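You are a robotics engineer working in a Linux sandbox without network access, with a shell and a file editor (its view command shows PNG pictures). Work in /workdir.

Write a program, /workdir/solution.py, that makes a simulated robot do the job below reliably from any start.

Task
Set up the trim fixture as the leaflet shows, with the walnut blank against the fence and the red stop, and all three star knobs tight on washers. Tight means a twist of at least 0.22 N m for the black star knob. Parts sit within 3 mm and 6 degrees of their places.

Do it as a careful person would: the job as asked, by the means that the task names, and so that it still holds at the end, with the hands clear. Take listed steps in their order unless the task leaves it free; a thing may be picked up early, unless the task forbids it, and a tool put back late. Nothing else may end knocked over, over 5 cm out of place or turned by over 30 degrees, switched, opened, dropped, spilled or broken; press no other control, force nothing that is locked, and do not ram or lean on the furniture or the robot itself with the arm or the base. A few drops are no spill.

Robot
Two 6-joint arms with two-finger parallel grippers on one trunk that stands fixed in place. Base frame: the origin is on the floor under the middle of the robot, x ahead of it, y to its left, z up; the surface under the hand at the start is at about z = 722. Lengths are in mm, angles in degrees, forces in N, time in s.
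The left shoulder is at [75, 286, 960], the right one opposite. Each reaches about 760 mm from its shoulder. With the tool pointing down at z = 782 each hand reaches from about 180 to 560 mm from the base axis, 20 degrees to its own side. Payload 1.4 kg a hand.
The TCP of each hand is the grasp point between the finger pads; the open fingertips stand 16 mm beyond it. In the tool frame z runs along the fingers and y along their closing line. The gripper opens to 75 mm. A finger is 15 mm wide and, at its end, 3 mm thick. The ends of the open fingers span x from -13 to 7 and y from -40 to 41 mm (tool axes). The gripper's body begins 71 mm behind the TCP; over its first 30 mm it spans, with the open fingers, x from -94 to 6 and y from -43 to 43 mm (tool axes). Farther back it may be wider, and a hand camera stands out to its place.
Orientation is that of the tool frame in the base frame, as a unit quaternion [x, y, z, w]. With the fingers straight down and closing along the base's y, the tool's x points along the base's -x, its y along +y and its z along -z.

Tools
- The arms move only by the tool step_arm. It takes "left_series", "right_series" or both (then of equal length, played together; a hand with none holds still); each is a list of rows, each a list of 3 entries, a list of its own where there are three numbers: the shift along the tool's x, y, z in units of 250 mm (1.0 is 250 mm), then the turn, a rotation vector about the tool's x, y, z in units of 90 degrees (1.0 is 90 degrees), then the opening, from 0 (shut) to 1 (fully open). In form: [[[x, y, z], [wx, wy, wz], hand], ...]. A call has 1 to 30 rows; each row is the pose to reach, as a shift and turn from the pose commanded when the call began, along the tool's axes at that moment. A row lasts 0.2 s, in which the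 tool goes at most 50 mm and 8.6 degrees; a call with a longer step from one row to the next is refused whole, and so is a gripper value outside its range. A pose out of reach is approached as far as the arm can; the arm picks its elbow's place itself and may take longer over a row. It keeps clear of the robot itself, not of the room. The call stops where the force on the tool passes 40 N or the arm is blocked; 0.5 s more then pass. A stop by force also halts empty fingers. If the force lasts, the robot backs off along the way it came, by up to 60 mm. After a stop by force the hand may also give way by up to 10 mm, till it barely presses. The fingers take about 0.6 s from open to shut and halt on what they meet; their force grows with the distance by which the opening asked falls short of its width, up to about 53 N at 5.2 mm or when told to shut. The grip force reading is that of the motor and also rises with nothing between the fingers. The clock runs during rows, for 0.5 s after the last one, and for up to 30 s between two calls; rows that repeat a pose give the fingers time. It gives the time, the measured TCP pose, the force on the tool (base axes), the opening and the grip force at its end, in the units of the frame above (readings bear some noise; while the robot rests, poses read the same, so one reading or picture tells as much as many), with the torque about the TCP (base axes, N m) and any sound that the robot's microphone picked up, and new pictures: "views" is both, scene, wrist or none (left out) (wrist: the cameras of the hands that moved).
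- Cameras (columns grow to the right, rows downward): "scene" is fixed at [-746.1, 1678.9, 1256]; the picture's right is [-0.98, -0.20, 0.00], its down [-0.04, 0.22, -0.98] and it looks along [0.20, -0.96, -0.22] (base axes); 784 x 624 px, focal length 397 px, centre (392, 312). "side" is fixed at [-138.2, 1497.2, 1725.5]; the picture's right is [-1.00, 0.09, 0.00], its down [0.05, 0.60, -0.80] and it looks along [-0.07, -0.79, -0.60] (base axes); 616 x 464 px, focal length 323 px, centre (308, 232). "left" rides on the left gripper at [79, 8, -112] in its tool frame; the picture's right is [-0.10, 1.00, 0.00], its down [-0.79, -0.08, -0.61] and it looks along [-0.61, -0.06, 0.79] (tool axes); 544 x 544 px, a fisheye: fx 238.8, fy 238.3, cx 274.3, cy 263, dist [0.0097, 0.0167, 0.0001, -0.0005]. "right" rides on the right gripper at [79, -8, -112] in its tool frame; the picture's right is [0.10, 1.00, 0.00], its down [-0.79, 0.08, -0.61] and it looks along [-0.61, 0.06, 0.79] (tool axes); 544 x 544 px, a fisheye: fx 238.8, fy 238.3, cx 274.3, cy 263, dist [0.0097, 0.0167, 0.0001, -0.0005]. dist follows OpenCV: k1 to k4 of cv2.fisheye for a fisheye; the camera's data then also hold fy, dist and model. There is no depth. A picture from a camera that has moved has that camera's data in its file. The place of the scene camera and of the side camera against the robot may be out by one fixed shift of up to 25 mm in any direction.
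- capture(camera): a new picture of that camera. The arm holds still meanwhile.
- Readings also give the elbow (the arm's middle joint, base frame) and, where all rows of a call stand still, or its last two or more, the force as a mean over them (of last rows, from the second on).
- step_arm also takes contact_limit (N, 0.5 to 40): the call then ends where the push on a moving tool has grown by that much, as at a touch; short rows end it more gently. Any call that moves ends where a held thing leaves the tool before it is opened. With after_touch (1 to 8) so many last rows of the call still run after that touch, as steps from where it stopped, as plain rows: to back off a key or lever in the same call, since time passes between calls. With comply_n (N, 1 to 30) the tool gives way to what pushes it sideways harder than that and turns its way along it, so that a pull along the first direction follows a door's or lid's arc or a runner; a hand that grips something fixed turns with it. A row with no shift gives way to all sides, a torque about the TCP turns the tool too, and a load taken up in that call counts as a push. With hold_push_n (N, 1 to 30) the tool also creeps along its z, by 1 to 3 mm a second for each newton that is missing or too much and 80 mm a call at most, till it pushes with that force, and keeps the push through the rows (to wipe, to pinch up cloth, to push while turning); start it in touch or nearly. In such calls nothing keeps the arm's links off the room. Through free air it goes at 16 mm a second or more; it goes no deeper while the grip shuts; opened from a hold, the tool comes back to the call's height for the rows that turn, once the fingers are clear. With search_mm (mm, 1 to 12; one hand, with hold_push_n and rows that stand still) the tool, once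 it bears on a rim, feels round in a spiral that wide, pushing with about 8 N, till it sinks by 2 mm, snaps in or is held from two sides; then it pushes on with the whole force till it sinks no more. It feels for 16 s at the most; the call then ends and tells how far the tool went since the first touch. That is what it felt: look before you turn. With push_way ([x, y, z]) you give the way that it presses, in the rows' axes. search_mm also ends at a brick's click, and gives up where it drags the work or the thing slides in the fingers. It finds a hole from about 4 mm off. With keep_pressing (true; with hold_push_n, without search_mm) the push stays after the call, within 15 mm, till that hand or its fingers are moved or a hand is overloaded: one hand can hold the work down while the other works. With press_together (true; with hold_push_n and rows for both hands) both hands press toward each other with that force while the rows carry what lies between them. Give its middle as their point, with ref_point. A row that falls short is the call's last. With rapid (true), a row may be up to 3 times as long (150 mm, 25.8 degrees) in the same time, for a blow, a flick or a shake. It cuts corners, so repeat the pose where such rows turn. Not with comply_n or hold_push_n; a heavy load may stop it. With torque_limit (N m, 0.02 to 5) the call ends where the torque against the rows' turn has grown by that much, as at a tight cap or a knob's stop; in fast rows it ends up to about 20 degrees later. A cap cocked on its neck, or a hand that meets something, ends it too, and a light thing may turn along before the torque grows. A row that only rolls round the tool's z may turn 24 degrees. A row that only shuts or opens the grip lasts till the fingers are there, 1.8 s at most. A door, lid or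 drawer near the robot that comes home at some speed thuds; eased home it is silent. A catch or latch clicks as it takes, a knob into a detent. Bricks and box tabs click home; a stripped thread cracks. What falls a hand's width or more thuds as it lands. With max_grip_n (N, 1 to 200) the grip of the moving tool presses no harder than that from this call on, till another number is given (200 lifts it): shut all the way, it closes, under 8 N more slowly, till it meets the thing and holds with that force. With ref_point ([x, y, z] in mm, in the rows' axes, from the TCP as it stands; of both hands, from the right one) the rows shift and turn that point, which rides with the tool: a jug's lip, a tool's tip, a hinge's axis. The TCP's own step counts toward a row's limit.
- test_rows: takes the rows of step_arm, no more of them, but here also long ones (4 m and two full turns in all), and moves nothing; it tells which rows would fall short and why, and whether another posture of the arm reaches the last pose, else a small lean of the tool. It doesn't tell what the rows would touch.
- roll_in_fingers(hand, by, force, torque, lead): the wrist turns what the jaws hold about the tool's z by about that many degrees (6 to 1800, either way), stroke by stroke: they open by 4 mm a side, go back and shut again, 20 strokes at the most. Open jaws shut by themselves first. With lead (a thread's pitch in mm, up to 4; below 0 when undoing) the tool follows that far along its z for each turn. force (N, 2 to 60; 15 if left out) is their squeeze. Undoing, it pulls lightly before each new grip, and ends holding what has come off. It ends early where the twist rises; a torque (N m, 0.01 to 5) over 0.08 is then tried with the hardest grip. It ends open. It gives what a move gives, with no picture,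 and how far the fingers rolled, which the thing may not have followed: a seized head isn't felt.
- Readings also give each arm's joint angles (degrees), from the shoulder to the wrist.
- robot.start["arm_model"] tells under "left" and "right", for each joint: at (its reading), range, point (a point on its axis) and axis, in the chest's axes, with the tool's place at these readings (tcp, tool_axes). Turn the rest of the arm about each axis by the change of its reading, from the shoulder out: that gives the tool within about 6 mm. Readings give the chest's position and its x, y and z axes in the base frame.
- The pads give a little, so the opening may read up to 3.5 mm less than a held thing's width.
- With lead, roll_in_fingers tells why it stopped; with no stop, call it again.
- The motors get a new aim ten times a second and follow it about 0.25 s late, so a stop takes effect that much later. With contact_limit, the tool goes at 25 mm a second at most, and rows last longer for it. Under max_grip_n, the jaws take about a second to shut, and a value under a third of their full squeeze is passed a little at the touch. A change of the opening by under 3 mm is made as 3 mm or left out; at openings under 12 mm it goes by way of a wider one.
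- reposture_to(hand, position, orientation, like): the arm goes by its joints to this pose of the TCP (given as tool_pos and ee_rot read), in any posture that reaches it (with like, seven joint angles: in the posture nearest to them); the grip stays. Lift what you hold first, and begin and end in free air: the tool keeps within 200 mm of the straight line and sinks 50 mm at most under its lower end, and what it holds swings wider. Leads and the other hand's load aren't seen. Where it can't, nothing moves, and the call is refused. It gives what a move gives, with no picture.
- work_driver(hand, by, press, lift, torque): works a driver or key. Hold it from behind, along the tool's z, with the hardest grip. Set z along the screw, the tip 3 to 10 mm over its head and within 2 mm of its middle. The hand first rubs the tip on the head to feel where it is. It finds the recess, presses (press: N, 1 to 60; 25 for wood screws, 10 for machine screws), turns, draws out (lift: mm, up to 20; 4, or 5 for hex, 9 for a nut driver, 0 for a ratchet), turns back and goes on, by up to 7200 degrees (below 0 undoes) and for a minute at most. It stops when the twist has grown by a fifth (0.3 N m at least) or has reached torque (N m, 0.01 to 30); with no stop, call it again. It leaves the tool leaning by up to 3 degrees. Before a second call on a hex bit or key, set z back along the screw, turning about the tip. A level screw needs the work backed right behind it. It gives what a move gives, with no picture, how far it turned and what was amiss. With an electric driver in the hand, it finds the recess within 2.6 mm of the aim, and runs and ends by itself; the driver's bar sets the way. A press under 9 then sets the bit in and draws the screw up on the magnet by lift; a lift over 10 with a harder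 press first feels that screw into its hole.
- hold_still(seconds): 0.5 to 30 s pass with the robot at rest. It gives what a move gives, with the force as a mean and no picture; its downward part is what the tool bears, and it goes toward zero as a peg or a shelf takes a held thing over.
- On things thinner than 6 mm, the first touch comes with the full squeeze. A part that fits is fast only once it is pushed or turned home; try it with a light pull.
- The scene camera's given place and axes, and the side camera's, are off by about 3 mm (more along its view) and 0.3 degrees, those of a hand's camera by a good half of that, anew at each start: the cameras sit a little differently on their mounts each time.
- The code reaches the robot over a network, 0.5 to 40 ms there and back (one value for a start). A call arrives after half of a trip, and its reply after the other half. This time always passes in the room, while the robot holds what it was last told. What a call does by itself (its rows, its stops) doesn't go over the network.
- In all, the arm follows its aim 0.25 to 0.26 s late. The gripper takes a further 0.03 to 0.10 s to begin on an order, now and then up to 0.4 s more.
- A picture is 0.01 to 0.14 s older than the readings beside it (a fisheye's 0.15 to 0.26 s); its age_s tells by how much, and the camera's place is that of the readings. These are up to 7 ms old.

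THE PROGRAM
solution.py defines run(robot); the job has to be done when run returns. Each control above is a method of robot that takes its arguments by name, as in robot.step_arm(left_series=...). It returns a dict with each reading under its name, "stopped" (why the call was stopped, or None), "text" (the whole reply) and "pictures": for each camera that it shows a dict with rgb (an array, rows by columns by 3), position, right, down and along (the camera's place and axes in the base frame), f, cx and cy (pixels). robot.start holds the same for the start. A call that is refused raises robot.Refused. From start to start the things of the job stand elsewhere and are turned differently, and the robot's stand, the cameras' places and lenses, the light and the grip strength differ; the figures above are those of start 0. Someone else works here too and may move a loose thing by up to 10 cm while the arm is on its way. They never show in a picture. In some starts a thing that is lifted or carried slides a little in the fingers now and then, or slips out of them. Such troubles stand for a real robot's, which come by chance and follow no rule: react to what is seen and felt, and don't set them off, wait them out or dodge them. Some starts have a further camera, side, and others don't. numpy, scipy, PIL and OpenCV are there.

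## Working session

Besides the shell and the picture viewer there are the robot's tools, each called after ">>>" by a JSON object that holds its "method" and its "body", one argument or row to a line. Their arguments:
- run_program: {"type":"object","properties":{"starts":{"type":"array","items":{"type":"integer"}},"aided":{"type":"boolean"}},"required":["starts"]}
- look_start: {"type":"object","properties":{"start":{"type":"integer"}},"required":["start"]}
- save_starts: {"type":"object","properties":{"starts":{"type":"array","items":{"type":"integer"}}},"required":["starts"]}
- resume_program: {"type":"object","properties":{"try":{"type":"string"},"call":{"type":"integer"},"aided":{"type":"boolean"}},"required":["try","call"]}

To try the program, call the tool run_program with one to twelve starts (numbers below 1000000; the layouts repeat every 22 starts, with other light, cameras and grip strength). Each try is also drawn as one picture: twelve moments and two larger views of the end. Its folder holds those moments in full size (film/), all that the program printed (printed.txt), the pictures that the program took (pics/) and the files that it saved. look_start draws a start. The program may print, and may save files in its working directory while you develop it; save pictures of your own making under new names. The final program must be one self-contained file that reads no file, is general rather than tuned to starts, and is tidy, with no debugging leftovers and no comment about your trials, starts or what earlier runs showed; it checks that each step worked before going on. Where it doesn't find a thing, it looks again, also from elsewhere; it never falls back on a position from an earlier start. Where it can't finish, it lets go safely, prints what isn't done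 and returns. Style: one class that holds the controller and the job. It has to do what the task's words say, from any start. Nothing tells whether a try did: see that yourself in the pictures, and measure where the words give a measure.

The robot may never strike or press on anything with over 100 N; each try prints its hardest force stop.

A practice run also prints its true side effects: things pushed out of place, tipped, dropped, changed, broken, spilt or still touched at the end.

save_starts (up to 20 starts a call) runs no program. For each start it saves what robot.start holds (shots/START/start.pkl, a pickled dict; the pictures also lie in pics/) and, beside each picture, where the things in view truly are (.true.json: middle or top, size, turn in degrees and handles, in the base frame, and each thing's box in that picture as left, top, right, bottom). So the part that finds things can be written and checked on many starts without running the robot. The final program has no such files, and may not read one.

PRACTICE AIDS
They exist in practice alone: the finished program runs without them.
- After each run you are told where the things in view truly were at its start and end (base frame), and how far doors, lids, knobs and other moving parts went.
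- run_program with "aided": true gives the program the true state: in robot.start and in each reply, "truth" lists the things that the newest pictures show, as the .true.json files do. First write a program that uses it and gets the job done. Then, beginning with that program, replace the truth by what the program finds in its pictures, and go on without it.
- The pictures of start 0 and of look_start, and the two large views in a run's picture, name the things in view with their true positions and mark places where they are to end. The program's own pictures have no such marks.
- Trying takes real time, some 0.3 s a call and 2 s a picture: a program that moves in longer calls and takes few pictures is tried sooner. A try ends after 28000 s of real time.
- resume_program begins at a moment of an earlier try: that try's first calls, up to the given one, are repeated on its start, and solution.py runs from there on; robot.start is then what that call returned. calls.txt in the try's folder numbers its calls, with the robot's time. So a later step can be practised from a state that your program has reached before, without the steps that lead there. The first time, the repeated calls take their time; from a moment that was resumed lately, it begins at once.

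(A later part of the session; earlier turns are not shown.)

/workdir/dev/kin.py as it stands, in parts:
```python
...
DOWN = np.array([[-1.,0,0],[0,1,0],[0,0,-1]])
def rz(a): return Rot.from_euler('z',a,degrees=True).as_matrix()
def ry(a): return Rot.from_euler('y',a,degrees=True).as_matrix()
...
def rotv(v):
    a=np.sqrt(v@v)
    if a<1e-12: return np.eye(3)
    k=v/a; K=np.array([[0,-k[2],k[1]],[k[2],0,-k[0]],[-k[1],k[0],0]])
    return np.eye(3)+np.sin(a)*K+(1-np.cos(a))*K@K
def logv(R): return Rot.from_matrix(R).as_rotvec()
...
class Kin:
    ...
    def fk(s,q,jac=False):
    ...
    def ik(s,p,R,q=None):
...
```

```bash
cd /workdir/dev; cat > ex.py <<'E'
import os, pickle, time
import numpy as np
from kin import *
class Ex:
    def __init__(s, robot):
        s.r=robot; s.last=robot.start; s.log=[]
        s.K={h:Kin(robot.start['arm_model'][h],np.array([0,0,960.])) for h in('left','right')}
        s.cmd={h:s.read(h) for h in ('left','right')}
        s.open={'left':1.,'right':1.}
    def read(s,h):
        return np.array(s.last[h+'_tool_pos'],float), Rot.from_quat(s.last[h+'_ee_rot']).as_matrix()
    def q(s,h): return np.array(s.last[h+'_joint angles'])[J]
    def path(s,h,poses,op=None,views='none',tag='',quiet=False,**kw):
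        p0,R0=s.cmd[h]
        if op is None: op=s.open[h]
        rows=[[list(R0.T@(p-p0)/250),list(np.degrees(logv(R0.T@R))/90),op] for p,R in poses]
        t=time.time()
        s.last=s.r.step_arm(**{h+'_series':rows},views=views,**kw)
        p,R=poses[-1]
        s.cmd[h]=(p,R); s.open[h]=op
        q,Q=s.read(h)
        qc,e=s.K[h].ik(p,R,s.q(h))
        s.log.append(dict(h=h,cmd=(p,R),qc=qc,tag=tag,rep=s.last))
        if not quiet: print(tag,h,'cmd',np.round(p,1),'err',np.round(q-p,1),np.round(np.degrees(logv(Q@R.T)),1),'dq',np.round(s.q(h)-qc,2),'F',s.last[h+'_contact_force'],s.last[h+'_torque'],s.last['stopped'],'t',s.last['time'],round(time.time()-t,2))
        return s.last
    def go(s,h,p,R,speed=40,hold=1,**kw):
        p0,R0=s.cmd[h]; p=np.array(p,float); w=logv(R@R0.T)
        n=max(1,int(np.ceil(max(np.linalg.norm(p-p0)/speed,np.degrees(np.linalg.norm(w))/8))))
        return s.path(h,[(p0+(p-p0)*k/n,rotv(w*k/n)@R0) for k in list(range(1,n+1))+[n]*hold],**kw)
    def goq(s,h,q,**kw):
        return s.go(h,*s.K[h].fk(q),**kw)
    def pose(s,h,x,y,z,tilt,psi=0):
        az=np.degrees(np.arctan2(y-(300 if h=='left' else -300),x-60))
        return np.array([x,y,z],float), rz(az+psi)@ry(-tilt)@DOWN
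    def save(s): pickle.dump(dict(start=s.r.start,log=s.log),open('log.pkl','wb'))
E
cd ..; cat > solution.py <<'E'
import sys; sys.path.insert(0,'/workdir/dev')
from ex import *
np.set_printoptions(suppress=True,linewidth=200)
def run(robot):
    e=Ex(robot); h='left'
    e.go(h,*e.pose(h,490,200,860,10),views='wrist')
    q0=e.log[-1]['qc']
    for j in range(6):
        for d in (0.5,1,1.5,2,2.5,3,3.5,4,3.5,3,2,1,0,-1,-1.5,-2,0):
            q=q0.copy(); q[j]+=d
            e.goq(h,q,tag=f'j{j} {d}')
    for k in range(3):
        robot.hold_still(seconds=3); e.goq(h,q0,tag='still')
    e.save()
E
```

```text
(no output)
```

>>> {"method": "run_program", "body": {
  "starts": [0]
}}

```text
start 0: the program ran to its end; ended at 109 s after 109 calls; force stops 0; side effects: none; picture: runs/005_start0/film.png
truly, at the start (base frame, mm): brass dowel pin middle [460.0, -183.0, 759.0], turned -90.0 degrees; brass dowel pin middle [460.0, -227.0, 759.0], turned -90.0 degrees; beech fence bar middle [545.0, 345.0, 749.0], turned 0.0 degrees; red stop block middle [631.0, -106.0, 742.0], turned -156.0 degrees; walnut edging blank middle [600.0, 418.0, 744.0], turned -178.0 degrees; yellow featherboard middle [592.0, 501.0, 742.0], turned -158.0 degrees; thick steel washer middle [460.0, -122.0, 743.0], turned -90.0 degrees; thick steel washer middle [515.0, -122.0, 743.0], turned -90.0 degrees; thick steel washer middle [570.0, -122.0, 743.0], turned -90.0 degrees; black star knob middle [443.0, -48.0, 746.0], turned -74.0 degrees; black star knob middle [530.0, -195.0, 746.0], turned 0.0 degrees; black star knob middle [558.0, -314.0, 734.0], turned -119.0 degrees; studded fixture plate middle [510.0, 140.0, 759.0], turned -90.0 degrees; fixture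 parts board middle [545.0, 140.0, 735.0], turned -90.0 degrees
truly, at the end (base frame, mm): brass dowel pin middle [460.0, -183.0, 759.0], turned -90.0 degrees; brass dowel pin middle [460.0, -227.0, 759.0], turned -90.0 degrees; beech fence bar middle [545.0, 345.0, 749.0], turned 0.0 degrees; red stop block middle [631.0, -106.0, 742.0], turned -156.0 degrees; walnut edging blank middle [600.0, 418.0, 744.0], turned -178.0 degrees; yellow featherboard middle [592.0, 501.0, 742.0], turned -158.0 degrees; thick steel washer middle [460.0, -122.0, 743.0], turned -90.0 degrees; thick steel washer middle [515.0, -122.0, 743.0], turned -90.0 degrees; thick steel washer middle [570.0, -122.0, 743.0], turned -90.0 degrees; black star knob middle [443.0, -48.0, 746.0], turned -74.0 degrees; black star knob middle [530.0, -195.0, 746.0], turned 0.0 degrees; black star knob middle [558.0, -314.0, 734.0], turned -119.0 degrees; studded fixture plate middle [510.0, 140.0, 759.0], turned -90.0 degrees; fixture parts board middle [545.0, 140.0, 735.0], turned -90.0 degrees; trim fixture leaflet middle [820.0, 140.0, 855.0], turned -90.0 degrees
.7 -1.2  2.6] [-0.6 -0.4 -0.7] dq [-0.09 -0.18 -0.23 -0.09 -0.7  -0.7 ] F [1.7, -1.0, 0.1] [-0.02, 0.0, -0.02] None t 85.7 0.7
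j5 3.5 left cmd [489.5 197.4 860. ] err [ 1.6 -1.3  2.5] [-0.7 -0.4 -0.7] dq [-0.09 -0.18 -0.33 -0.09 -0.7  -0.7 ] F [-1.9, 0.1, 0.3] [-0.02, -0.01, -0.06] None t 86.6 0.71
j5 4 left cmd [489.4 197.  860. ] err [ 1.4 -1.5  2.3] [-0.7 -0.4 -0.8] dq [ 0.01 -0.18 -0.23 -0.09 -0.7  -0.7 ] F [1.5, 0.1, 0.5] [-0.02, 0.05, -0.01] None t 87.5 0.68
j5 3.5 left cmd [489.5 197.4 860. ] err [ 1.3 -1.8  2.3] [-0.8 -0.4 -0.3] dq [-0.09 -0.18 -0.23 -0.09 -0.7  -0.2 ] F [0.9, -0.8, 0.4] [-0.02, 0.08, -0.04] None t 88.4 1.32
j5 3 left cmd [489.5 197.7 860. ] err [ 1.3 -1.9  2.2] [-0.6 -0.4  0.1] dq [ 0.01 -0.18 -0.23 -0.09 -0.4   0.3 ] F [0.0, 0.2, 0.7] [-0.01, 0.05, -0.01] None t 89.3 0.66
j5 2 left cmd [489.7 198.5 860. ] err [ 1.5 -1.7  2.5] [-0.7 -0.3  0.7] dq [-0.09 -0.18 -0.23 -0.09 -0.5   0.7 ] F [1.5, 0.4, 0.6] [0.0, 0.04, 0.03] None t 90.2 0.62
j5 1 left cmd [489.8 199.3 860. ] err [ 1.3 -2.5  2.4] [-0.7 -0.3  0.6] dq [ 0.01 -0.18 -0.23 -0.09 -0.4   0.8 ] F [1.0, -0.7, 0.2] [-0.04, 0.0, 0.0] None t 91.1 0.79
j5 0 left cmd [490. 200. 860.] err [ 1.4 -2.4  2.4] [-0.7 -0.3  0.7] dq [ 0.01 -0.18 -0.23 -0.09 -0.4   0.8 ] F [0.2, -0.2, -0.4] [-0.04, 0.01, 0.05] None t 92.0 0.74
j5 -1 left cmd [490.2 200.7 860. ] err [ 1.2 -2.1  2.2] [-0.6 -0.3  0.5] dq [ 0.01 -0.18 -0.23 -0.09 -0.4   0.7 ] F [-0.3, 0.7, 0.2] [-0.04, -0.01, 0.05] None t 93.0 0.61
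j5 -1.5 left cmd [490.3 201.1 860. ] err [ 1.2 -2.1  2.3] [-0.7 -0.3  0.7] dq [ 0.01 -0.18 -0.23 -0.09 -0.5   0.8 ] F [1.3, -0.2, 0.8] [-0.02, 0.02, 0.01] None t 93.9 1.37
j5 -2 left cmd [490.4 201.5 860. ] err [ 1.2 -2.1  2.2] [-0.6 -0.4  0.6] dq [ 0.01 -0.18 -0.13 -0.09 -0.5   0.7 ] F [1.0, 0.6, -0.2] [-0.03, 0.0, 0.02] None t 94.8 0.6
j5 0 left cmd [490. 200. 860.] err [ 1.5 -0.7  2.1] [-0.4 -0.3 -0.9] dq [ 0.01 -0.18 -0.23 -0.09 -0.4  -0.9 ] F [-1.8, 0.7, -0.5] [-0.04, -0.03, -0.02] None t 95.7 0.77
still left cmd [490. 200. 860.] err [ 1.6 -0.9  2.1] [-0.3 -0.4 -0.7] dq [ 0.01 -0.08 -0.23 -0.09 -0.4  -0.7 ] F [-1.8, 0.7, -0.3] [0.02, -0.02, -0.04] None t 100.1 1.15
still left cmd [490. 200. 860.] err [ 1.7 -0.9  2.2] [-0.5 -0.3 -0.7] dq [ 0.01 -0.08 -0.33  0.01 -0.4  -0.6 ] F [-0.7, 0.7, 1.1] [-0.02, -0.01, -0.02] None t 104.5 0.49
still left cmd [490. 200. 860.] err [ 1.8 -0.9  2.2] [-0.5 -0.3 -0.7] dq [ 0.01 -0.08 -0.33  0.01 -0.4  -0.6 ] F [-1.1, -0.3, 0.8] [0.02, -0.01, -0.04] None t 109.0 0.46
```

```bash
cd /workdir; sed -E 's/left cmd \[[^]]*\]//; s/None t.*//' runs/005_start0/printed.txt | head -92
```

```text
  err [-8.   0.3  3. ] [0.3 1.  0.7] dq [ 0.21 -0.98  0.97  1.01  0.3   0.9 ] F [-4.2, 0.7, -0.3] [-0.01, 0.05, 0.06] 
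j0 0.5  err [-4.7  1.7  4. ] [0.3 0.4 0.5] dq [ 0.01 -0.98  0.77  0.61  0.2   0.5 ] F [-3.3, 0.1, -0.3] [-0.01, 0.03, 0.01] 
j0 1  err [-3.3  4.4  4. ] [0.1 0.2 0.8] dq [-0.39 -0.98  0.77  0.41  0.2   0.5 ] F [-1.8, 0.5, 0.1] [0.01, 0.03, -0.01] 
j0 1.5  err [-3.   4.8  4.2] [0.2 0.2 0.9] dq [-0.49 -0.98  0.67  0.51  0.2   0.4 ] F [-3.6, 1.0, -0.7] [0.07, -0.01, 0.02] 
j0 2  err [-3.1  3.2  4.3] [0.2 0.1 0.7] dq [-0.29 -0.98  0.67  0.51  0.2   0.4 ] F [-4.8, 0.6, -0.5] [0.01, 0.01, 0.02] 
j0 2.5  err [-2.7  4.5  4.1] [0.1 0.1 1. ] dq [-0.49 -0.98  0.67  0.41  0.2   0.4 ] F [-3.3, 1.4, 0.2] [0.02, 0.02, 0.02] 
j0 3  err [-2.9  3.2  4.2] [0.1 0.1 0.6] dq [-0.19 -0.98  0.67  0.51  0.2   0.4 ] F [-4.6, 0.9, -0.7] [-0.01, 0.01, 0.03] 
j0 3.5  err [-1.9  3.7  4.5] [0.1 0.  0.7] dq [-0.39 -0.88  0.47  0.51  0.2   0.4 ] F [-3.2, 1.4, 0.7] [0.07, 0.02, 0.0] 
j0 4  err [-2.1  3.   4.4] [0.2 0.  0.7] dq [-0.29 -0.88  0.47  0.51  0.2   0.4 ] F [-4.1, 1.4, -0.6] [-0.01, -0.02, 0.06] 
j0 3.5  err [-3.   0.4  4.4] [0.2 0.  0.3] dq [ 0.11 -0.88  0.47  0.41  0.2   0.4 ] F [-2.6, 0.9, -0.3] [0.01, 0.04, -0.03] 
j0 3  err [-3.4 -1.8  4.3] [0.2 0.1 0.1] dq [ 0.41 -0.88  0.47  0.51  0.2   0.4 ] F [-4.0, 1.7, 0.6] [0.0, 0.0, 0.02] 
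j0 2  err [-3.7 -2.3  4.4] [ 0.2 -0.1 -0.1] dq [ 0.51 -0.88  0.47  0.41  0.2   0.4 ] F [-3.2, 0.5, -0.8] [0.03, 0.0, 0.02] 
j0 1  err [-3.5 -2.4  4.4] [ 0.2 -0.1 -0.1] dq [ 0.51 -0.88  0.47  0.41  0.3   0.4 ] F [-2.3, 0.4, -0.3] [0.01, 0.05, 0.01] 
j0 0  err [-3.4 -2.2  4.5] [ 0.2 -0.1 -0. ] dq [ 0.41 -0.88  0.47  0.41  0.3   0.4 ] F [-2.2, -0.5, -0.3] [0.0, 0.01, 0.02] 
j0 -1  err [-3.2 -1.3  4.5] [ 0.1 -0.   0.1] dq [ 0.31 -0.88  0.47  0.41  0.2   0.4 ] F [-0.5, -1.1, 0.3] [0.01, 0.01, 0.0] 
j0 -1.5  err [-3.1 -2.3  4.3] [ 0.2 -0.1 -0. ] dq [ 0.41 -0.78  0.47  0.41  0.3   0.4 ] F [-2.4, 0.9, -0.3] [0.05, -0.01, 0.02] 
j0 -2  err [-3.1 -2.2  4.4] [ 0.2 -0.   0.1] dq [ 0.41 -0.78  0.47  0.41  0.2   0.4 ] F [-2.0, 0.2, -0.5] [0.04, 0.02, 0.01] 
j0 0  err [-2.2  2.2  4.4] [ 0.2 -0.1  0.7] dq [-0.19 -0.78  0.37  0.41  0.3   0.4 ] F [-1.8, 1.2, 0.4] [-0.04, 0.02, 0.01] 
j1 0.5  err [-1.7  2.2  6.6] [ 0.1 -0.3  0.7] dq [-0.19 -1.08  0.37  0.41  0.2   0.4 ] F [-4.2, 0.7, 0.1] [0.01, -0.02, 0.04] 
j1 1  err [-0.3  1.9  9.7] [-0.  -0.9  0.7] dq [-0.19 -1.58  0.37  0.31  0.2   0.4 ] F [-1.2, 0.0, 0.5] [0.02, 0.02, 0.02] 
j1 1.5  err [-1.4  1.9  3.9] [ 0.2 -0.2  0.7] dq [-0.19 -0.68  0.37  0.31  0.2   0.4 ] F [-4.8, 0.4, 0.2] [0.01, 0.02, 0.0] 
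j1 2  err [-0.5  1.7  7.5] [ 0.1 -0.7  0.7] dq [-0.19 -1.18  0.37  0.31  0.2   0.4 ] F [-1.9, 1.1, 1.0] [-0.01, 0.02, 0.03] 
j1 2.5  err [-0.4  1.5  7.8] [-0.  -0.6  0.6] dq [-0.19 -1.28  0.37  0.31  0.2   0.4 ] F [-1.7, 1.0, 0.8] [0.01, -0.01, 0.01] 
j1 3  err [-0.1  1.7  8.1] [-0.  -0.7  0.6] dq [-0.19 -1.28  0.37  0.31  0.2   0.4 ] F [-1.7, 0.8, 0.6] [0.03, 0.07, 0.01] 
j1 3.5  err [0.  1.7 8.8] [-0.1 -0.6  0.6] dq [-0.19 -1.38  0.37  0.31  0.2   0.4 ] F [-2.1, 0.6, 0.6] [0.01, 0.02, 0.02] 
j1 4  err [0.1 1.4 7.8] [ 0.  -0.6  0.6] dq [-0.19 -1.28  0.37  0.31  0.2   0.4 ] F [-1.1, -0.3, 0.5] [0.04, 0.02, 0.01] 
j1 3.5  err [-1.   1.7  4.2] [ 0.1 -0.1  0.6] dq [-0.19 -0.68  0.27  0.31  0.2   0.4 ] F [-4.1, 0.3, 0.6] [0.03, -0.01, 0.01] 
j1 3  err [-1.9  1.8  0.8] [0.2 0.3 0.6] dq [-0.09 -0.28  0.37  0.31  0.2   0.4 ] F [0.1, 0.6, 0.4] [0.03, 0.03, 0.03] 
j1 2  err [-3.8  2.3 -6.1] [0.4 1.3 0.6] dq [-0.09  0.72  0.27  0.31  0.2   0.4 ] F [-0.3, 0.2, -0.6] [0.02, -0.02, 0.02] 
j1 1  err [ -5.4   2.8 -13.1] [0.7 2.1 0.6] dq [-0.09  1.62  0.27  0.31  0.2   0.4 ] F [1.2, 0.3, -1.6] [0.0, -0.01, -0.01] 
j1 0  err [ -4.8   2.8 -10.4] [0.6 1.7 0.6] dq [-0.09  1.22  0.37  0.21  0.2   0.4 ] F [2.2, -0.2, -1.0] [0.02, 0.04, 0.01] 
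j1 -1  err [ -4.6   2.4 -12.2] [0.5 1.9 0.5] dq [-0.09  1.42  0.37  0.21  0.2   0.4 ] F [0.6, -0.2, -0.3] [0.02, 0.02, 0.04] 
j1 -1.5  err [ -5.3   2.5 -15.7] [0.7 2.4 0.6] dq [-0.09  1.92  0.27  0.21  0.2   0.4 ] F [0.0, -0.1, -2.0] [0.01, 0.02, 0.0] 
j1 -2  err [ -4.6   2.3 -13.5] [0.5 2.  0.5] dq [-0.09  1.62  0.27  0.21  0.2   0.4 ] F [0.6, 0.0, -0.9] [0.03, 0.01, 0.03] 
j1 0  err [-1.6  1.6  0.8] [0.1 0.2 0.5] dq [-0.09 -0.28  0.27  0.22  0.2   0.4 ] F [-1.2, 0.7, -0.2] [0.02, -0.04, 0.03] 
j2 0.5  err [0.9 0.9 2.9] [ 0.1 -0.3  0.5] dq [-0.09 -0.28 -0.23  0.21  0.2   0.4 ] F [0.6, 1.0, -0.3] [0.01, 0.05, 0.0] 
j2 1  err [3.3 0.3 4.9] [-0.1 -0.7  0.5] dq [-0.09 -0.28 -0.63  0.21  0.2   0.4 ] F [2.0, -0.3, 0.0] [0.01, 0.02, 0.02] 
j2 1.5  err [2.6 0.6 4.3] [ 0.1 -0.6  0.6] dq [-0.09 -0.28 -0.53  0.21  0.2   0.4 ] F [1.8, -0.4, 0.4] [0.0, 0.03, 0.02] 
j2 2  err [3.1 0.3 4.7] [-0.  -0.7  0.5] dq [-0.09 -0.28 -0.63  0.21  0.2   0.4 ] F [1.6, -1.1, 0.4] [0.05, 0.04, 0.03] 
j2 2.5  err [ 3.9 -0.1  5.3] [-0.1 -0.9  0.5] dq [-0.09 -0.28 -0.83  0.21  0.2   0.4 ] F [1.7, 0.2, 0.7] [0.01, -0.02, 0.03] 
j2 3  err [2.3 0.2 4. ] [ 0.  -0.6  0.4] dq [-0.09 -0.28 -0.43  0.21  0.2   0.4 ] F [2.1, -1.4, 0.8] [-0.02, 0.0, 0.03] 
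j2 3.5  err [ 4.8 -0.3  5.7] [-0.1 -1.   0.6] dq [-0.09 -0.28 -0.93  0.21  0.2   0.3 ] F [-0.2, 0.3, 0.0] [0.0, 0.0, 0.02] 
j2 4  err [ 5.9 -0.6  6.8] [-0.1 -1.3  0.4] dq [-0.09 -0.28 -1.23  0.21  0.2   0.4 ] F [1.3, 0.1, 0.2] [0.01, 0.01, 0.0] 
j2 3.5  err [3.4 0.3 4.8] [-0.1 -0.8  0.4] dq [-0.09 -0.28 -0.73  0.21  0.2   0.3 ] F [-1.0, 0.4, 0.7] [0.01, -0.02, -0.01] 
j2 3  err [0.7 0.8 2.8] [ 0.1 -0.3  0.4] dq [-0.09 -0.28 -0.23  0.21  0.2   0.3 ] F [-1.0, -0.1, 0.5] [0.03, -0.01, 0.01] 
j2 2  err [-4.3  1.7 -1.1] [0.3 0.7 0.4] dq [-0.09 -0.28  0.77  0.21  0.2   0.3 ] F [-2.6, 0.4, -1.1] [0.01, -0.03, 0.0] 
j2 1  err [-4.2  1.7 -1.4] [0.3 0.7 0.4] dq [-0.09 -0.28  0.77  0.21  0.2   0.3 ] F [-2.9, 0.6, -0.3] [0.01, 0.0, 0.0] 
j2 0  err [-4.6  2.1 -1.6] [0.3 0.7 0.4] dq [-0.09 -0.18  0.87  0.21  0.2   0.3 ] F [-2.6, 0.4, -0.1] [0.02, 0.03, 0.04] 
j2 -1  err [-4.4  1.8 -1.8] [0.3 0.8 0.4] dq [-0.09 -0.18  0.77  0.21  0.2   0.3 ] F [-2.5, 0.8, -0.4] [0.02, -0.01, 0.02] 
j2 -1.5  err [-3.5  1.5 -1.2] [0.3 0.6 0.4] dq [-0.09 -0.18  0.67  0.21  0.2   0.3 ] F [-2.8, 1.8, -0.7] [0.01, 0.05, 0.03] 
j2 -2  err [-5.1  1.9 -2.4] [0.4 0.9 0.4] dq [-0.09 -0.18  0.97  0.21  0.2   0.3 ] F [-2.3, 0.4, -1.3] [0.0, 0.0, 0.04] 
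j2 0  err [2.9 0.5 4.6] [-0.  -0.7  0.5] dq [-0.09 -0.28 -0.63  0.21  0.2   0.3 ] F [1.4, -1.3, 0.6] [0.01, 0.02, 0.01] 
j3 0.5  err [ 4.5 -0.2  4.2] [ 0.  -1.1  0.4] dq [-0.09 -0.28 -0.53 -0.29  0.2   0.3 ] F [0.8, -0.7, 0.7] [0.01, -0.05, 0.03] 
j3 1  err [ 6.4 -0.7  4.2] [-0.2 -1.5  0.4] dq [-0.09 -0.18 -0.53 -0.69  0.2   0.3 ] F [0.7, -0.4, 1.1] [0.0, -0.04, 0.03] 
j3 1.5  err [ 5.8 -0.5  3.9] [-0.3 -1.4  0.4] dq [-0.09 -0.18 -0.53 -0.69  0.2   0.3 ] F [1.1, -0.6, 0.5] [-0.02, -0.03, 0.03] 
j3 2  err [ 6.7 -1.   3.6] [-0.3 -1.7  0.4] dq [-0.09 -0.28 -0.43 -0.99  0.2   0.3 ] F [2.1, -0.1, 0.6] [0.01, -0.06, 0.04] 
j3 2.5  err [ 4.7 -0.3  3.3] [-0.2 -1.1  0.4] dq [-0.09 -0.18 -0.53 -0.49  0.2   0.3 ] F [-0.3, 0.7, 0.7] [-0.01, -0.02, 0.04] 
j3 3  err [ 5.5 -0.7  3.5] [-0.2 -1.3  0.4] dq [ 0.01 -0.18 -0.43 -0.69  0.2   0.3 ] F [0.8, 0.3, 0.6] [0.0, -0.03, 0.0] 
j3 3.5  err [ 5.8 -0.7  3.3] [-0.3 -1.4  0.4] dq [-0.09 -0.18 -0.43 -0.79  0.2   0.3 ] F [0.8, -0.4, -0.1] [0.01, -0.02, 0.06] 
j3 4  err [ 6.5 -0.8  3. ] [-0.2 -1.6  0.4] dq [-0.09 -0.18 -0.43 -0.99  0.2   0.3 ] F [0.4, 0.2, -0.4] [-0.01, -0.07, 0.04] 
j3 3.5  err [ 3.5 -0.3  3.2] [-0.1 -0.9  0.4] dq [-0.09 -0.18 -0.43 -0.29  0.1   0.3 ] F [0.5, 0.1, 0.3] [0.05, -0.05, 0.0] 
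j3 3  err [1.4 0.  3.2] [ 0.  -0.4  0.4] dq [ 0.01 -0.18 -0.43  0.21  0.2   0.3 ] F [0.0, 0.6, -0.7] [0.0, 0.01, 0.03] 
j3 2  err [-0.9  1.2  3.3] [0.1 0.1 0.4] dq [-0.09 -0.18 -0.43  0.81  0.2   0.3 ] F [0.0, -0.8, 0.1] [0.01, 0.04, 0.02] 
j3 1  err [-2.2  1.1  3.6] [0.2 0.4 0.4] dq [ 0.01 -0.18 -0.43  1.11  0.2   0.3 ] F [-1.0, 0.7, -0.5] [0.0, 0.04, 0.01] 
j3 0  err [-1.9  1.2  3.4] [0.2 0.5 0.4] dq [-0.09 -0.18 -0.43  1.11  0.2   0.3 ] F [0.3, 0.4, -0.4] [0.02, 0.03, 0.03] 
j3 -1  err [-2.1  1.1  3.2] [0.2 0.5 0.4] dq [-0.09 -0.18 -0.43  1.01  0.2   0.3 ] F [0.0, 0.5, 0.2] [0.0, 0.05, 0.02] 
j3 -1.5  err [-2.9  1.2  3.2] [0.2 0.6 0.4] dq [ 0.01 -0.18 -0.43  1.31  0.2   0.3 ] F [-0.6, -0.4, 0.4] [0.02, 0.01, 0.03] 
j3 -2  err [-1.7  0.7  3.4] [0.2 0.4 0.4] dq [ 0.01 -0.18 -0.43  1.01  0.2   0.3 ] F [1.3, -0.7, 1.1] [0.0, 0.03, 0.03] 
j3 0  err [ 4.8 -0.5  3.1] [-0.2 -1.2  0.4] dq [ 0.01 -0.18 -0.43 -0.59  0.2   0.3 ] F [1.1, 0.0, -0.6] [-0.01, -0.02, 0.02] 
j4 0.5  err [ 4.  -1.4  3.1] [-0.5 -1.   0.3] dq [-0.09 -0.18 -0.43 -0.49 -0.3   0.3 ] F [0.8, -0.9, -0.8] [-0.02, -0.05, 0.02] 
j4 1  err [ 3.3 -2.8  3. ] [-0.9 -0.9  0.1] dq [-0.09 -0.18 -0.33 -0.39 -0.7   0.3 ] F [0.6, -0.3, 0.7] [-0.02, 0.01, -0.01] 
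j4 1.5  err [ 3.1 -2.6  3. ] [-0.9 -0.7  0.2] dq [-0.09 -0.18 -0.43 -0.29 -0.8   0.3 ] F [-1.2, -0.1, -0.5] [-0.04, -0.04, -0.02] 
j4 2  err [ 2.5 -2.6  2.9] [-1.  -0.5  0.3] dq [-0.09 -0.18 -0.43 -0.19 -0.8   0.3 ] F [-0.8, 0.4, -0.8] [-0.06, -0.03, -0.02] 
j4 2.5  err [ 2.2 -2.9  3.1] [-0.9 -0.6  0.2] dq [ 0.01 -0.18 -0.33 -0.19 -0.7   0.3 ] F [-0.3, 0.3, 0.5] [-0.02, -0.01, 0.03] 
j4 3  err [ 2.3 -2.8  2.9] [-1.3 -0.4  0.3] dq [-0.19 -0.18 -0.33 -0.19 -1.1   0.3 ] F [0.9, -0.1, 1.1] [-0.05, 0.01, 0.01] 
j4 3.5  err [ 2.3 -2.7  2.8] [-1.  -0.5  0.2] dq [-0.09 -0.18 -0.33 -0.19 -0.9   0.3 ] F [2.2, -0.3, 0.4] [0.03, -0.01, -0.01] 
j4 4  err [ 2.5 -2.4  2.8] [-1.  -0.5  0.2] dq [-0.09 -0.18 -0.33 -0.19 -0.7   0.3 ] F [1.5, 0.4, 1.1] [-0.03, -0.03, 0.03] 
j4 3.5  err [ 2.8 -1.4  2.8] [-0.5 -0.6  0.3] dq [ 0.01 -0.18 -0.33 -0.19 -0.3   0.3 ] F [0.2, -0.5, -0.1] [0.0, -0.03, -0.02] 
j4 3  err [ 3.  -0.4  3. ] [-0.1 -0.7  0.2] dq [ 0.01 -0.18 -0.33 -0.19  0.1   0.3 ] F [1.6, -0.6, 1.3] [0.0, -0.01, 0.02] 
j4 2  err [3.  1.8 2.9] [ 0.6 -0.8  0.4] dq [ 0.01 -0.18 -0.33 -0.19  0.9   0.3 ] F [0.4, -0.5, 0.5] [0.06, -0.03, 0.04] 
j4 1  err [2.9 1.5 2.8] [ 0.5 -0.8  0.4] dq [ 0.01 -0.18 -0.33 -0.19  0.8   0.3 ] F [0.9, 0.1, 0.4] [0.03, 0.0, 0.02] 
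j4 0  err [3.3 1.8 2.7] [ 0.6 -0.8  0.5] dq [-0.09 -0.18 -0.33 -0.19  0.8   0.3 ] F [1.5, 0.2, 0.5] [0.05, 0.0, 0.01] 
j4 -1  err [3.1 2.  2.7] [ 0.6 -0.8  0.4] dq [-0.09 -0.18 -0.23 -0.19  0.8   0.3 ] F [1.2, -1.0, 1.1] [-0.02, 0.01, -0.02] 
j4 -1.5  err [2.8 1.5 2.6] [ 0.4 -0.8  0.4] dq [-0.09 -0.18 -0.23 -0.19  0.6   0.3 ] F [0.9, 0.3, -0.1] [0.02, -0.01, 0.02] 
j4 -2  err [3.1 1.6 2.6] [ 0.7 -0.8  0.4] dq [ 0.01 -0.18 -0.33 -0.19  0.9   0.3 ] F [-0.8, -0.2, 0.5] [0.05, -0.02, 0.0] 
j4 0  err [ 2.  -2.7  2.7] [-1.  -0.4  0.2] dq [-0.09 -0.18 -0.23 -0.19 -0.8   0.3 ] F [1.8, 0.0, 0.3] [-0.05, 0.02, -0.01] 
j5 0.5  err [ 2.1 -2.1  2.6] [-0.9 -0.4 -0.3] dq [-0.09 -0.18 -0.23 -0.19 -0.8  -0.2 ] F [0.6, 0.4, -0.1] [-0.03, 0.0, 0.04] 
j5 1  err [ 1.8 -1.8  2.5] [-0.7 -0.3 -0.8] dq [ 0.01 -0.18 -0.33 -0.09 -0.7  -0.7 ] F [-2.4, 0.9, -0.5] [-0.02, -0.02, -0.03] 
j5 1.5  err [ 1.8 -1.3  2.6] [-0.6 -0.4 -0.9] dq [-0.09 -0.18 -0.23 -0.09 -0.7  -0.8 ] F [2.3, -0.2, 1.3] [-0.07, 0.02, -0.01] 
j5 2  err [ 1.8 -1.3  2.5] [-0.6 -0.4 -0.9] dq [-0.09 -0.18 -0.33 -0.09 -0.7  -0.9 ] F [-1.5, -0.1, 0.0] [-0.03, -0.03, -0.03] 
j5 2.5  err [ 1.6 -1.5  2.5] [-0.7 -0.4 -0.5] dq [-0.09 -0.18 -0.33 -0.09 -0.7  -0.5 ] F [-1.4, 1.6, -0.4] [-0.03, -0.02, -0.01] 
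j5 3  err [ 1.7 -1.2  2.6] [-0.6 -0.4 -0.7] dq [-0.09 -0.18 -0.23 -0.09 -0.7  -0.7 ] F [1.7, -1.0, 0.1] [-0.02, 0.0, -0.02] 
```

```bash
cd /workdir; cat > solution.py <<'E'
import sys; sys.path.insert(0,'/workdir/dev')
from ex import *
np.set_printoptions(suppress=True,linewidth=200)
BAND=np.array([0.5,1.6,0.9,0.95,0.85,0.8])
def run(robot):
    e=Ex(robot); h='left'
    rng=np.random.default_rng(0)
    e.go(h,*e.pose(h,490,200,860,12))
    q0=e.log[-1]['qc']
    S=np.array([1,1,1,-1,1,1.])
    for name,amps,rep in [('A',np.linspace(2.5,0.8,10),1),('B',np.linspace(1.8,0.8,10),1),('C',np.linspace(1.6,0.7,7),2),('D',np.linspace(2.2,0.9,20),1),('E',np.linspace(2.2,1.0,6),1)]:
        for t in range(8):
            q=q0+rng.uniform(-2,2,6)
            e.goq(h,q,quiet=True,tag='pre')
            poses=[e.K[h].fk(q+BAND*S*a*(-1)**k) for k,a in enumerate(amps) for _ in range(rep)]+[e.K[h].fk(q)]
            e.path(h,poses,tag=name,rapid=True)
    e.save()
E
```

```text
(no output)
```

>>> {"method": "run_program", "body": {
  "starts": [0]
}}

```text
start 0: the program ran to its end; ended at 164 s after 81 calls; force stops 0; side effects: none; picture: runs/006_start0/film.png
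truly, at the start (base frame, mm): brass dowel pin middle [460.0, -183.0, 759.0], turned -90.0 degrees; brass dowel pin middle [460.0, -227.0, 759.0], turned -90.0 degrees; beech fence bar middle [545.0, 345.0, 749.0], turned 0.0 degrees; red stop block middle [631.0, -106.0, 742.0], turned -156.0 degrees; walnut edging blank middle [600.0, 418.0, 744.0], turned -178.0 degrees; yellow featherboard middle [592.0, 501.0, 742.0], turned -158.0 degrees; thick steel washer middle [460.0, -122.0, 743.0], turned -90.0 degrees; thick steel washer middle [515.0, -122.0, 743.0], turned -90.0 degrees; thick steel washer middle [570.0, -122.0, 743.0], turned -90.0 degrees; black star knob middle [443.0, -48.0, 746.0], turned -74.0 degrees; black star knob middle [530.0, -195.0, 746.0], turned 0.0 degrees; black star knob middle [558.0, -314.0, 734.0], turned -119.0 degrees; studded fixture plate middle [510.0, 140.0, 759.0], turned -90.0 degrees; fixture parts board middle [545.0, 140.0, 735.0], turned -90.0 degrees
truly, at the end (base frame, mm): brass dowel pin middle [460.0, -183.0, 759.0], turned -90.0 degrees; brass dowel pin middle [460.0, -227.0, 759.0], turned -90.0 degrees; beech fence bar middle [545.0, 345.0, 749.0], turned 0.0 degrees; red stop block middle [631.0, -106.0, 742.0], turned -156.0 degrees; walnut edging blank middle [600.0, 418.0, 744.0], turned -178.0 degrees; yellow featherboard middle [592.0, 501.0, 742.0], turned -158.0 degrees; thick steel washer middle [460.0, -122.0, 743.0], turned -90.0 degrees; thick steel washer middle [515.0, -122.0, 743.0], turned -90.0 degrees; thick steel washer middle [570.0, -122.0, 743.0], turned -90.0 degrees; black star knob middle [443.0, -48.0, 746.0], turned -74.0 degrees; black star knob middle [530.0, -195.0,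 746.0], turned 0.0 degrees; black star knob middle [558.0, -314.0, 734.0], turned -119.0 degrees; studded fixture plate middle [510.0, 140.0, 759.0], turned -90.0 degrees; fixture parts board middle [545.0, 140.0, 735.0], turned -90.0 degrees; trim fixture leaflet middle [820.0, 140.0, 855.0], turned -90.0 degrees
 101.8 3.18
D left cmd [499.5 210.2 871.5] err [-3.8  1.1 -6.7] [ 0.3  1.  -0.1] dq [ 0.07  0.5   0.66 -0.04  0.21 -0.11] F [1.0, -0.2, -0.9] [0.04, 0.0, 0.01] None t 107.6 3.16
D left cmd [488.7 185.  864.8] err [-2.4  0.8 -6.3] [0.1 0.9 0.2] dq [-0.07  0.66  0.31 -0.07 -0.02  0.08] F [1.4, -1.3, -0.7] [0.01, 0.02, -0.01] None t 113.2 3.23
D left cmd [483.1 198.1 841.4] err [-3.8  0.5 -5.5] [ 0.4  0.8 -0.2] dq [ 0.15  0.46  0.47 -0.07  0.23 -0.15] F [0.1, -0.4, -0.8] [-0.02, 0.0, -0.02] None t 118.9 2.54
D left cmd [481.8 188.8 862.3] err [-3.7  1.3 -7.4] [0.4 1.  0. ] dq [-0.02  0.52  0.89 -0.41  0.14  0.07] F [0.1, 0.0, -0.8] [-0.02, -0.02, 0.0] None t 124.5 2.82
D left cmd [475.  196.1 848.2] err [-2.2 -0.1 -3.4] [-0.   0.6 -0.1] dq [-0.01  0.31  0.3  -0.06 -0.2  -0.09] F [-2.5, -0.2, 0.0] [-0.04, -0.03, 0.0] None t 130.1 2.97
D left cmd [494.2 191.  873.8] err [-3.6  1.5 -6.9] [0.5 1.2 0.2] dq [-0.03  0.67  0.4   0.09  0.25  0.03] F [-1.2, -0.1, -1.2] [0.02, -0.01, 0.02] None t 136.0 2.33
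D left cmd [484.4 200.8 847. ] err [-2.1 -0.1 -2.5] [ 0.3  0.4 -0.2] dq [ 0.23  0.22  0.12  0.16  0.23 -0.11] F [-1.5, 0.3, -0.4] [-0.02, -0.03, 0.0] None t 141.6 2.29
E left cmd [479.9 194.9 863.6] err [-1.9  1.2 -6.7] [0.7 0.7 0.1] dq [ 0.12  0.71  0.34 -0.22  0.48  0.11] F [0.3, -0.2, -0.9] [0.05, -0.02, -0.01] None t 144.4 1.0
E left cmd [495.4 186.3 860.8] err [-4.3  0.2 -6.9] [0.3 1.  0.2] dq [ 0.1   0.4   0.79 -0.18 -0.09  0.32] F [-1.5, -0.6, -1.6] [0.0, -0.01, 0.0] None t 147.2 1.03
E left cmd [486.  197.7 849.1] err [-2.3 -0.5 -5.4] [ 0.5  0.5 -0.1] dq [ 0.3   0.55  0.22 -0.12  0.41  0.12] F [-0.7, 0.1, -0.8] [0.0, -0.02, 0.02] None t 150.1 1.04
E left cmd [497.1 204.1 871. ] err [-2.7  0.1 -8.1] [0.4 1.  0.1] dq [ 0.2   0.71  0.52 -0.33  0.25  0.22] F [0.9, 0.2, -0.7] [0.03, -0.01, 0.0] None t 152.9 1.02
E left cmd [476.  197.9 853.8] err [-2.9  0.8 -5.6] [-0.   0.8  0.3] dq [-0.08  0.37  0.62 -0.29 -0.16  0.19] F [-0.1, -0.5, -0.7] [0.01, 0.02, 0.02] None t 155.7 1.27
E left cmd [486.  215.2 866. ] err [-4.4  1.5 -6.4] [0.5 1.1 0.1] dq [ 0.02  0.38  0.79 -0.07  0.32  0.04] F [0.2, 1.2, -0.1] [0.04, 0.01, 0.0] None t 158.5 1.06
E left cmd [486.1 194.6 861.6] err [-2.2  1.  -4.2] [0.3 0.6 0.2] dq [ 0.02  0.39  0.33 -0.07  0.18  0.14] F [-0.3, 0.7, -1.8] [0.01, -0.02, -0.01] None t 161.4 1.13
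E left cmd [492.9 210.6 862.9] err [-3.6 -0.4 -7.6] [ 0.3  0.9 -0.2] dq [ 0.24  0.65  0.78 -0.36  0.25  0.04] F [-0.4, -0.3, -1.2] [0.02, -0.01, 0.0] None t 164.2 1.05
```

```bash
cd /workdir; sed -E 's/left cmd \[[^]]*\]//; s/F \[.*None//' runs/006_start0/printed.txt | head -92
```

```text
  err [-7.7  2.2  2.7] [0.7 1.  0.8] dq [ 0.11 -0.94  0.87  1.17  0.6   0.8 ]  t 2.4 1.08
A  err [-3.1  0.8 -5.7] [ 0.3  0.9 -0. ] dq [ 0.06  0.38  0.51 -0.1   0.15  0.05]  t 6.0 1.2
A  err [-3.3  0.2 -5.8] [0.3 0.6 0.1] dq [ 0.08  0.34  0.8  -0.37  0.14  0.19]  t 9.8 1.29
A  err [-3.4  0.4 -8.6] [0.5 1.2 0.1] dq [ 0.18  0.93  0.45 -0.13  0.25  0.13]  t 13.4 1.42
A  err [-2.8 -0.7 -5.7] [ 0.5  0.6 -0. ] dq [ 0.31  0.47  0.46 -0.23  0.42  0.21]  t 17.1 1.35
A  err [-1.7  0.1 -5.5] [0.5 0.6 0. ] dq [ 0.15  0.63  0.28 -0.15  0.36  0.2 ]  t 20.8 1.31
A  err [-3.8  2.3 -6.9] [0.5 1.  0.2] dq [-0.04  0.41  0.93 -0.32  0.3   0.06]  t 24.4 1.31
A  err [-2.6 -1.5 -3.7] [ 0.3  0.5 -0.1] dq [ 0.37  0.2   0.43 -0.16  0.22  0.21]  t 28.0 1.41
A  err [-2.   1.2 -6.4] [0.6 0.7 0.2] dq [ 0.03  0.71  0.4  -0.19  0.4   0.11]  t 31.6 1.32
B  err [-0.9 -2.5 -3. ] [-0.1  0.3 -0.1] dq [ 0.27  0.43 -0.08  0.01 -0.1   0.16]  t 35.3 1.29
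B  err [-2.8  2.2 -8.3] [0.6 1.2 0.4] dq [-0.13  0.86  0.37 -0.12  0.38  0.19]  t 38.9 1.29
B  err [-5.1  2.5 -8.5] [0.4 1.4 0.1] dq [-0.11  0.67  0.81  0.15  0.11  0.01]  t 42.5 1.33
B  err [-2.8 -2.3 -2.2] [-0.1  0.4 -0.3] dq [ 0.31 -0.01  0.51 -0.15 -0.21 -0.01]  t 46.2 1.37
B  err [ 1.3  0.2 -1.6] [-0.1 -0.2 -0. ] dq [-0.05  0.25  0.07 -0.53 -0.08  0.02]  t 49.8 1.25
B  err [ 0.1  0.6 -5.5] [0.3 0.2 0.5] dq [-0.09  0.72  0.14 -0.42  0.19  0.36]  t 53.4 1.26
B  err [ 0.3 -1.2 -0.1] [ 0.3 -0.4  0. ] dq [ 0.25 -0.18  0.33 -0.46  0.45  0.28]  t 57.0 1.43
B  err [-3.7  0.3 -3.8] [-0.1  0.8  0.1] dq [ 0.    0.19  0.61 -0.09 -0.22  0.07]  t 60.7 1.19
C  err [-1.8 -0.4 -3.7] [ 0.   0.5 -0. ] dq [ 0.12  0.37  0.31 -0.22 -0.01 -0.03]  t 65.1 1.43
C  err [-2.2 -0.  -2.3] [ 0.1  0.5 -0.1] dq [ 0.    0.07  0.41 -0.09  0.03 -0.03]  t 69.5 1.42
C  err [-2.1 -0.6 -3.5] [ 0.1  0.6 -0.1] dq [0.15 0.33 0.21 0.06 0.03 0.13]  t 73.9 2.25
C  err [-1.4 -0.2 -3.2] [ 0.1  0.4 -0.1] dq [ 0.08  0.31  0.15 -0.1  -0.06 -0.07]  t 78.4 1.83
C  err [-0.1 -0.3 -1.9] [ 0.2  0.4 -0.1] dq [ 0.03  0.44 -0.29  0.22  0.07  0.03]  t 82.8 1.82
C  err [-1.1 -0.2 -0.8] [0.2 0.2 0. ] dq [0.06 0.16 0.07 0.11 0.06 0.08]  t 87.2 2.53
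C  err [-1.8 -0.5 -2.8] [ 0.1  0.5 -0.1] dq [0.07 0.22 0.22 0.02 0.03 0.09]  t 91.6 1.94
C  err [-0.2  0.  -1.1] [ 0.2  0.4 -0.2] dq [ 0.07  0.38 -0.34  0.39  0.01 -0.18]  t 96.1 1.8
D  err [-3.9  0.3 -5.9] [ 0.5  0.9 -0.1] dq [ 0.18  0.32  0.8  -0.22  0.24 -0.02]  t 101.8 3.18
D  err [-3.8  1.1 -6.7] [ 0.3  1.  -0.1] dq [ 0.07  0.5   0.66 -0.04  0.21 -0.11]  t 107.6 3.16
D  err [-2.4  0.8 -6.3] [0.1 0.9 0.2] dq [-0.07  0.66  0.31 -0.07 -0.02  0.08]  t 113.2 3.23
D  err [-3.8  0.5 -5.5] [ 0.4  0.8 -0.2] dq [ 0.15  0.46  0.47 -0.07  0.23 -0.15]  t 118.9 2.54
D  err [-3.7  1.3 -7.4] [0.4 1.  0. ] dq [-0.02  0.52  0.89 -0.41  0.14  0.07]  t 124.5 2.82
D  err [-2.2 -0.1 -3.4] [-0.   0.6 -0.1] dq [-0.01  0.31  0.3  -0.06 -0.2  -0.09]  t 130.1 2.97
D  err [-3.6  1.5 -6.9] [0.5 1.2 0.2] dq [-0.03  0.67  0.4   0.09  0.25  0.03]  t 136.0 2.33
D  err [-2.1 -0.1 -2.5] [ 0.3  0.4 -0.2] dq [ 0.23  0.22  0.12  0.16  0.23 -0.11]  t 141.6 2.29
E  err [-1.9  1.2 -6.7] [0.7 0.7 0.1] dq [ 0.12  0.71  0.34 -0.22  0.48  0.11]  t 144.4 1.0
E  err [-4.3  0.2 -6.9] [0.3 1.  0.2] dq [ 0.1   0.4   0.79 -0.18 -0.09  0.32]  t 147.2 1.03
E  err [-2.3 -0.5 -5.4] [ 0.5  0.5 -0.1] dq [ 0.3   0.55  0.22 -0.12  0.41  0.12]  t 150.1 1.04
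E  err [-2.7  0.1 -8.1] [0.4 1.  0.1] dq [ 0.2   0.71  0.52 -0.33  0.25  0.22]  t 152.9 1.02
E  err [-2.9  0.8 -5.6] [-0.   0.8  0.3] dq [-0.08  0.37  0.62 -0.29 -0.16  0.19]  t 155.7 1.27
E  err [-4.4  1.5 -6.4] [0.5 1.1 0.1] dq [ 0.02  0.38  0.79 -0.07  0.32  0.04]  t 158.5 1.06
E  err [-2.2  1.  -4.2] [0.3 0.6 0.2] dq [ 0.02  0.39  0.33 -0.07  0.18  0.14]  t 161.4 1.13
E  err [-3.6 -0.4 -7.6] [ 0.3  0.9 -0.2] dq [ 0.24  0.65  0.78 -0.36  0.25  0.04]  t 164.2 1.05
```

```bash
cd /workdir; cat > solution.py <<'E'
import sys; sys.path.insert(0,'/workdir/dev')
from ex import *
np.set_printoptions(suppress=True,linewidth=200)
def run(robot):
    e=Ex(robot)
    rng=np.random.default_rng(1)
    Y0=[t for t in robot.start['truth'] if t['name']=='brass dowel pin'][0]['centre'][1]
    Y0=max(t['centre'][1] for t in robot.start['truth'] if t['name']=='brass dowel pin')+323
    for h in ('left','right'):
        home=e.cmd[h]; sg=1 if h=='left' else -1
        o='right' if h=='left' else 'left'
        e.go(o,*e.pose(o,300,-sg*420,950,0))
        n=0
        while n<36:
            x=rng.uniform(430,640); y=rng.uniform(Y0-160,Y0+380) if h=='left' else rng.uniform(Y0-400,Y0+20)
            z=rng.uniform(815,900); tilt=rng.uniform(-10,32); psi=rng.uniform(-1,1)*(100 if n%2 else 20)
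            p,R=e.pose(h,x,y,z,tilt,psi)
            q,err=e.K[h].ik(p,R)
            if err>0.1 or q[2]<15 or q[3]>85 or abs(q[5])>112: continue
            n+=1
            qa=e.K[h].ik(*e.cmd[h],e.q(h))[0]
            m=int(np.ceil(max(np.abs(q-qa).max()/7,np.linalg.norm(p-e.cmd[h][0])/35)))
            ps=[e.K[h].fk(qa+(q-qa)*k/m) for k in range(1,m+1)]
            ps=[(np.array([a[0],a[1],max(a[2],830 if k<m-1 else 0)]),b) for k,(a,b) in enumerate(ps)]
            while len(ps)>25: e.path(h,ps[:20],rapid=True,quiet=True); ps=ps[20:]
            e.path(h,ps+ps[-1:]*2,rapid=True,views='wrist',tag='rand')
            if n%9==0:
                for s in (1,-1):
                    e.goq(h,q+s*np.array([3,-4,4,-3,4,4]),quiet=True)
                    e.goq(h,q,views='wrist',tag='hyst',hold=2)
        e.go(h,e.cmd[h][0]*[1,1,0]+[0,0,880],e.cmd[h][1])
        e.go(h,*e.pose(h,350,sg*300,950,0))
    e.save()
E
```

```text
(no output)
```

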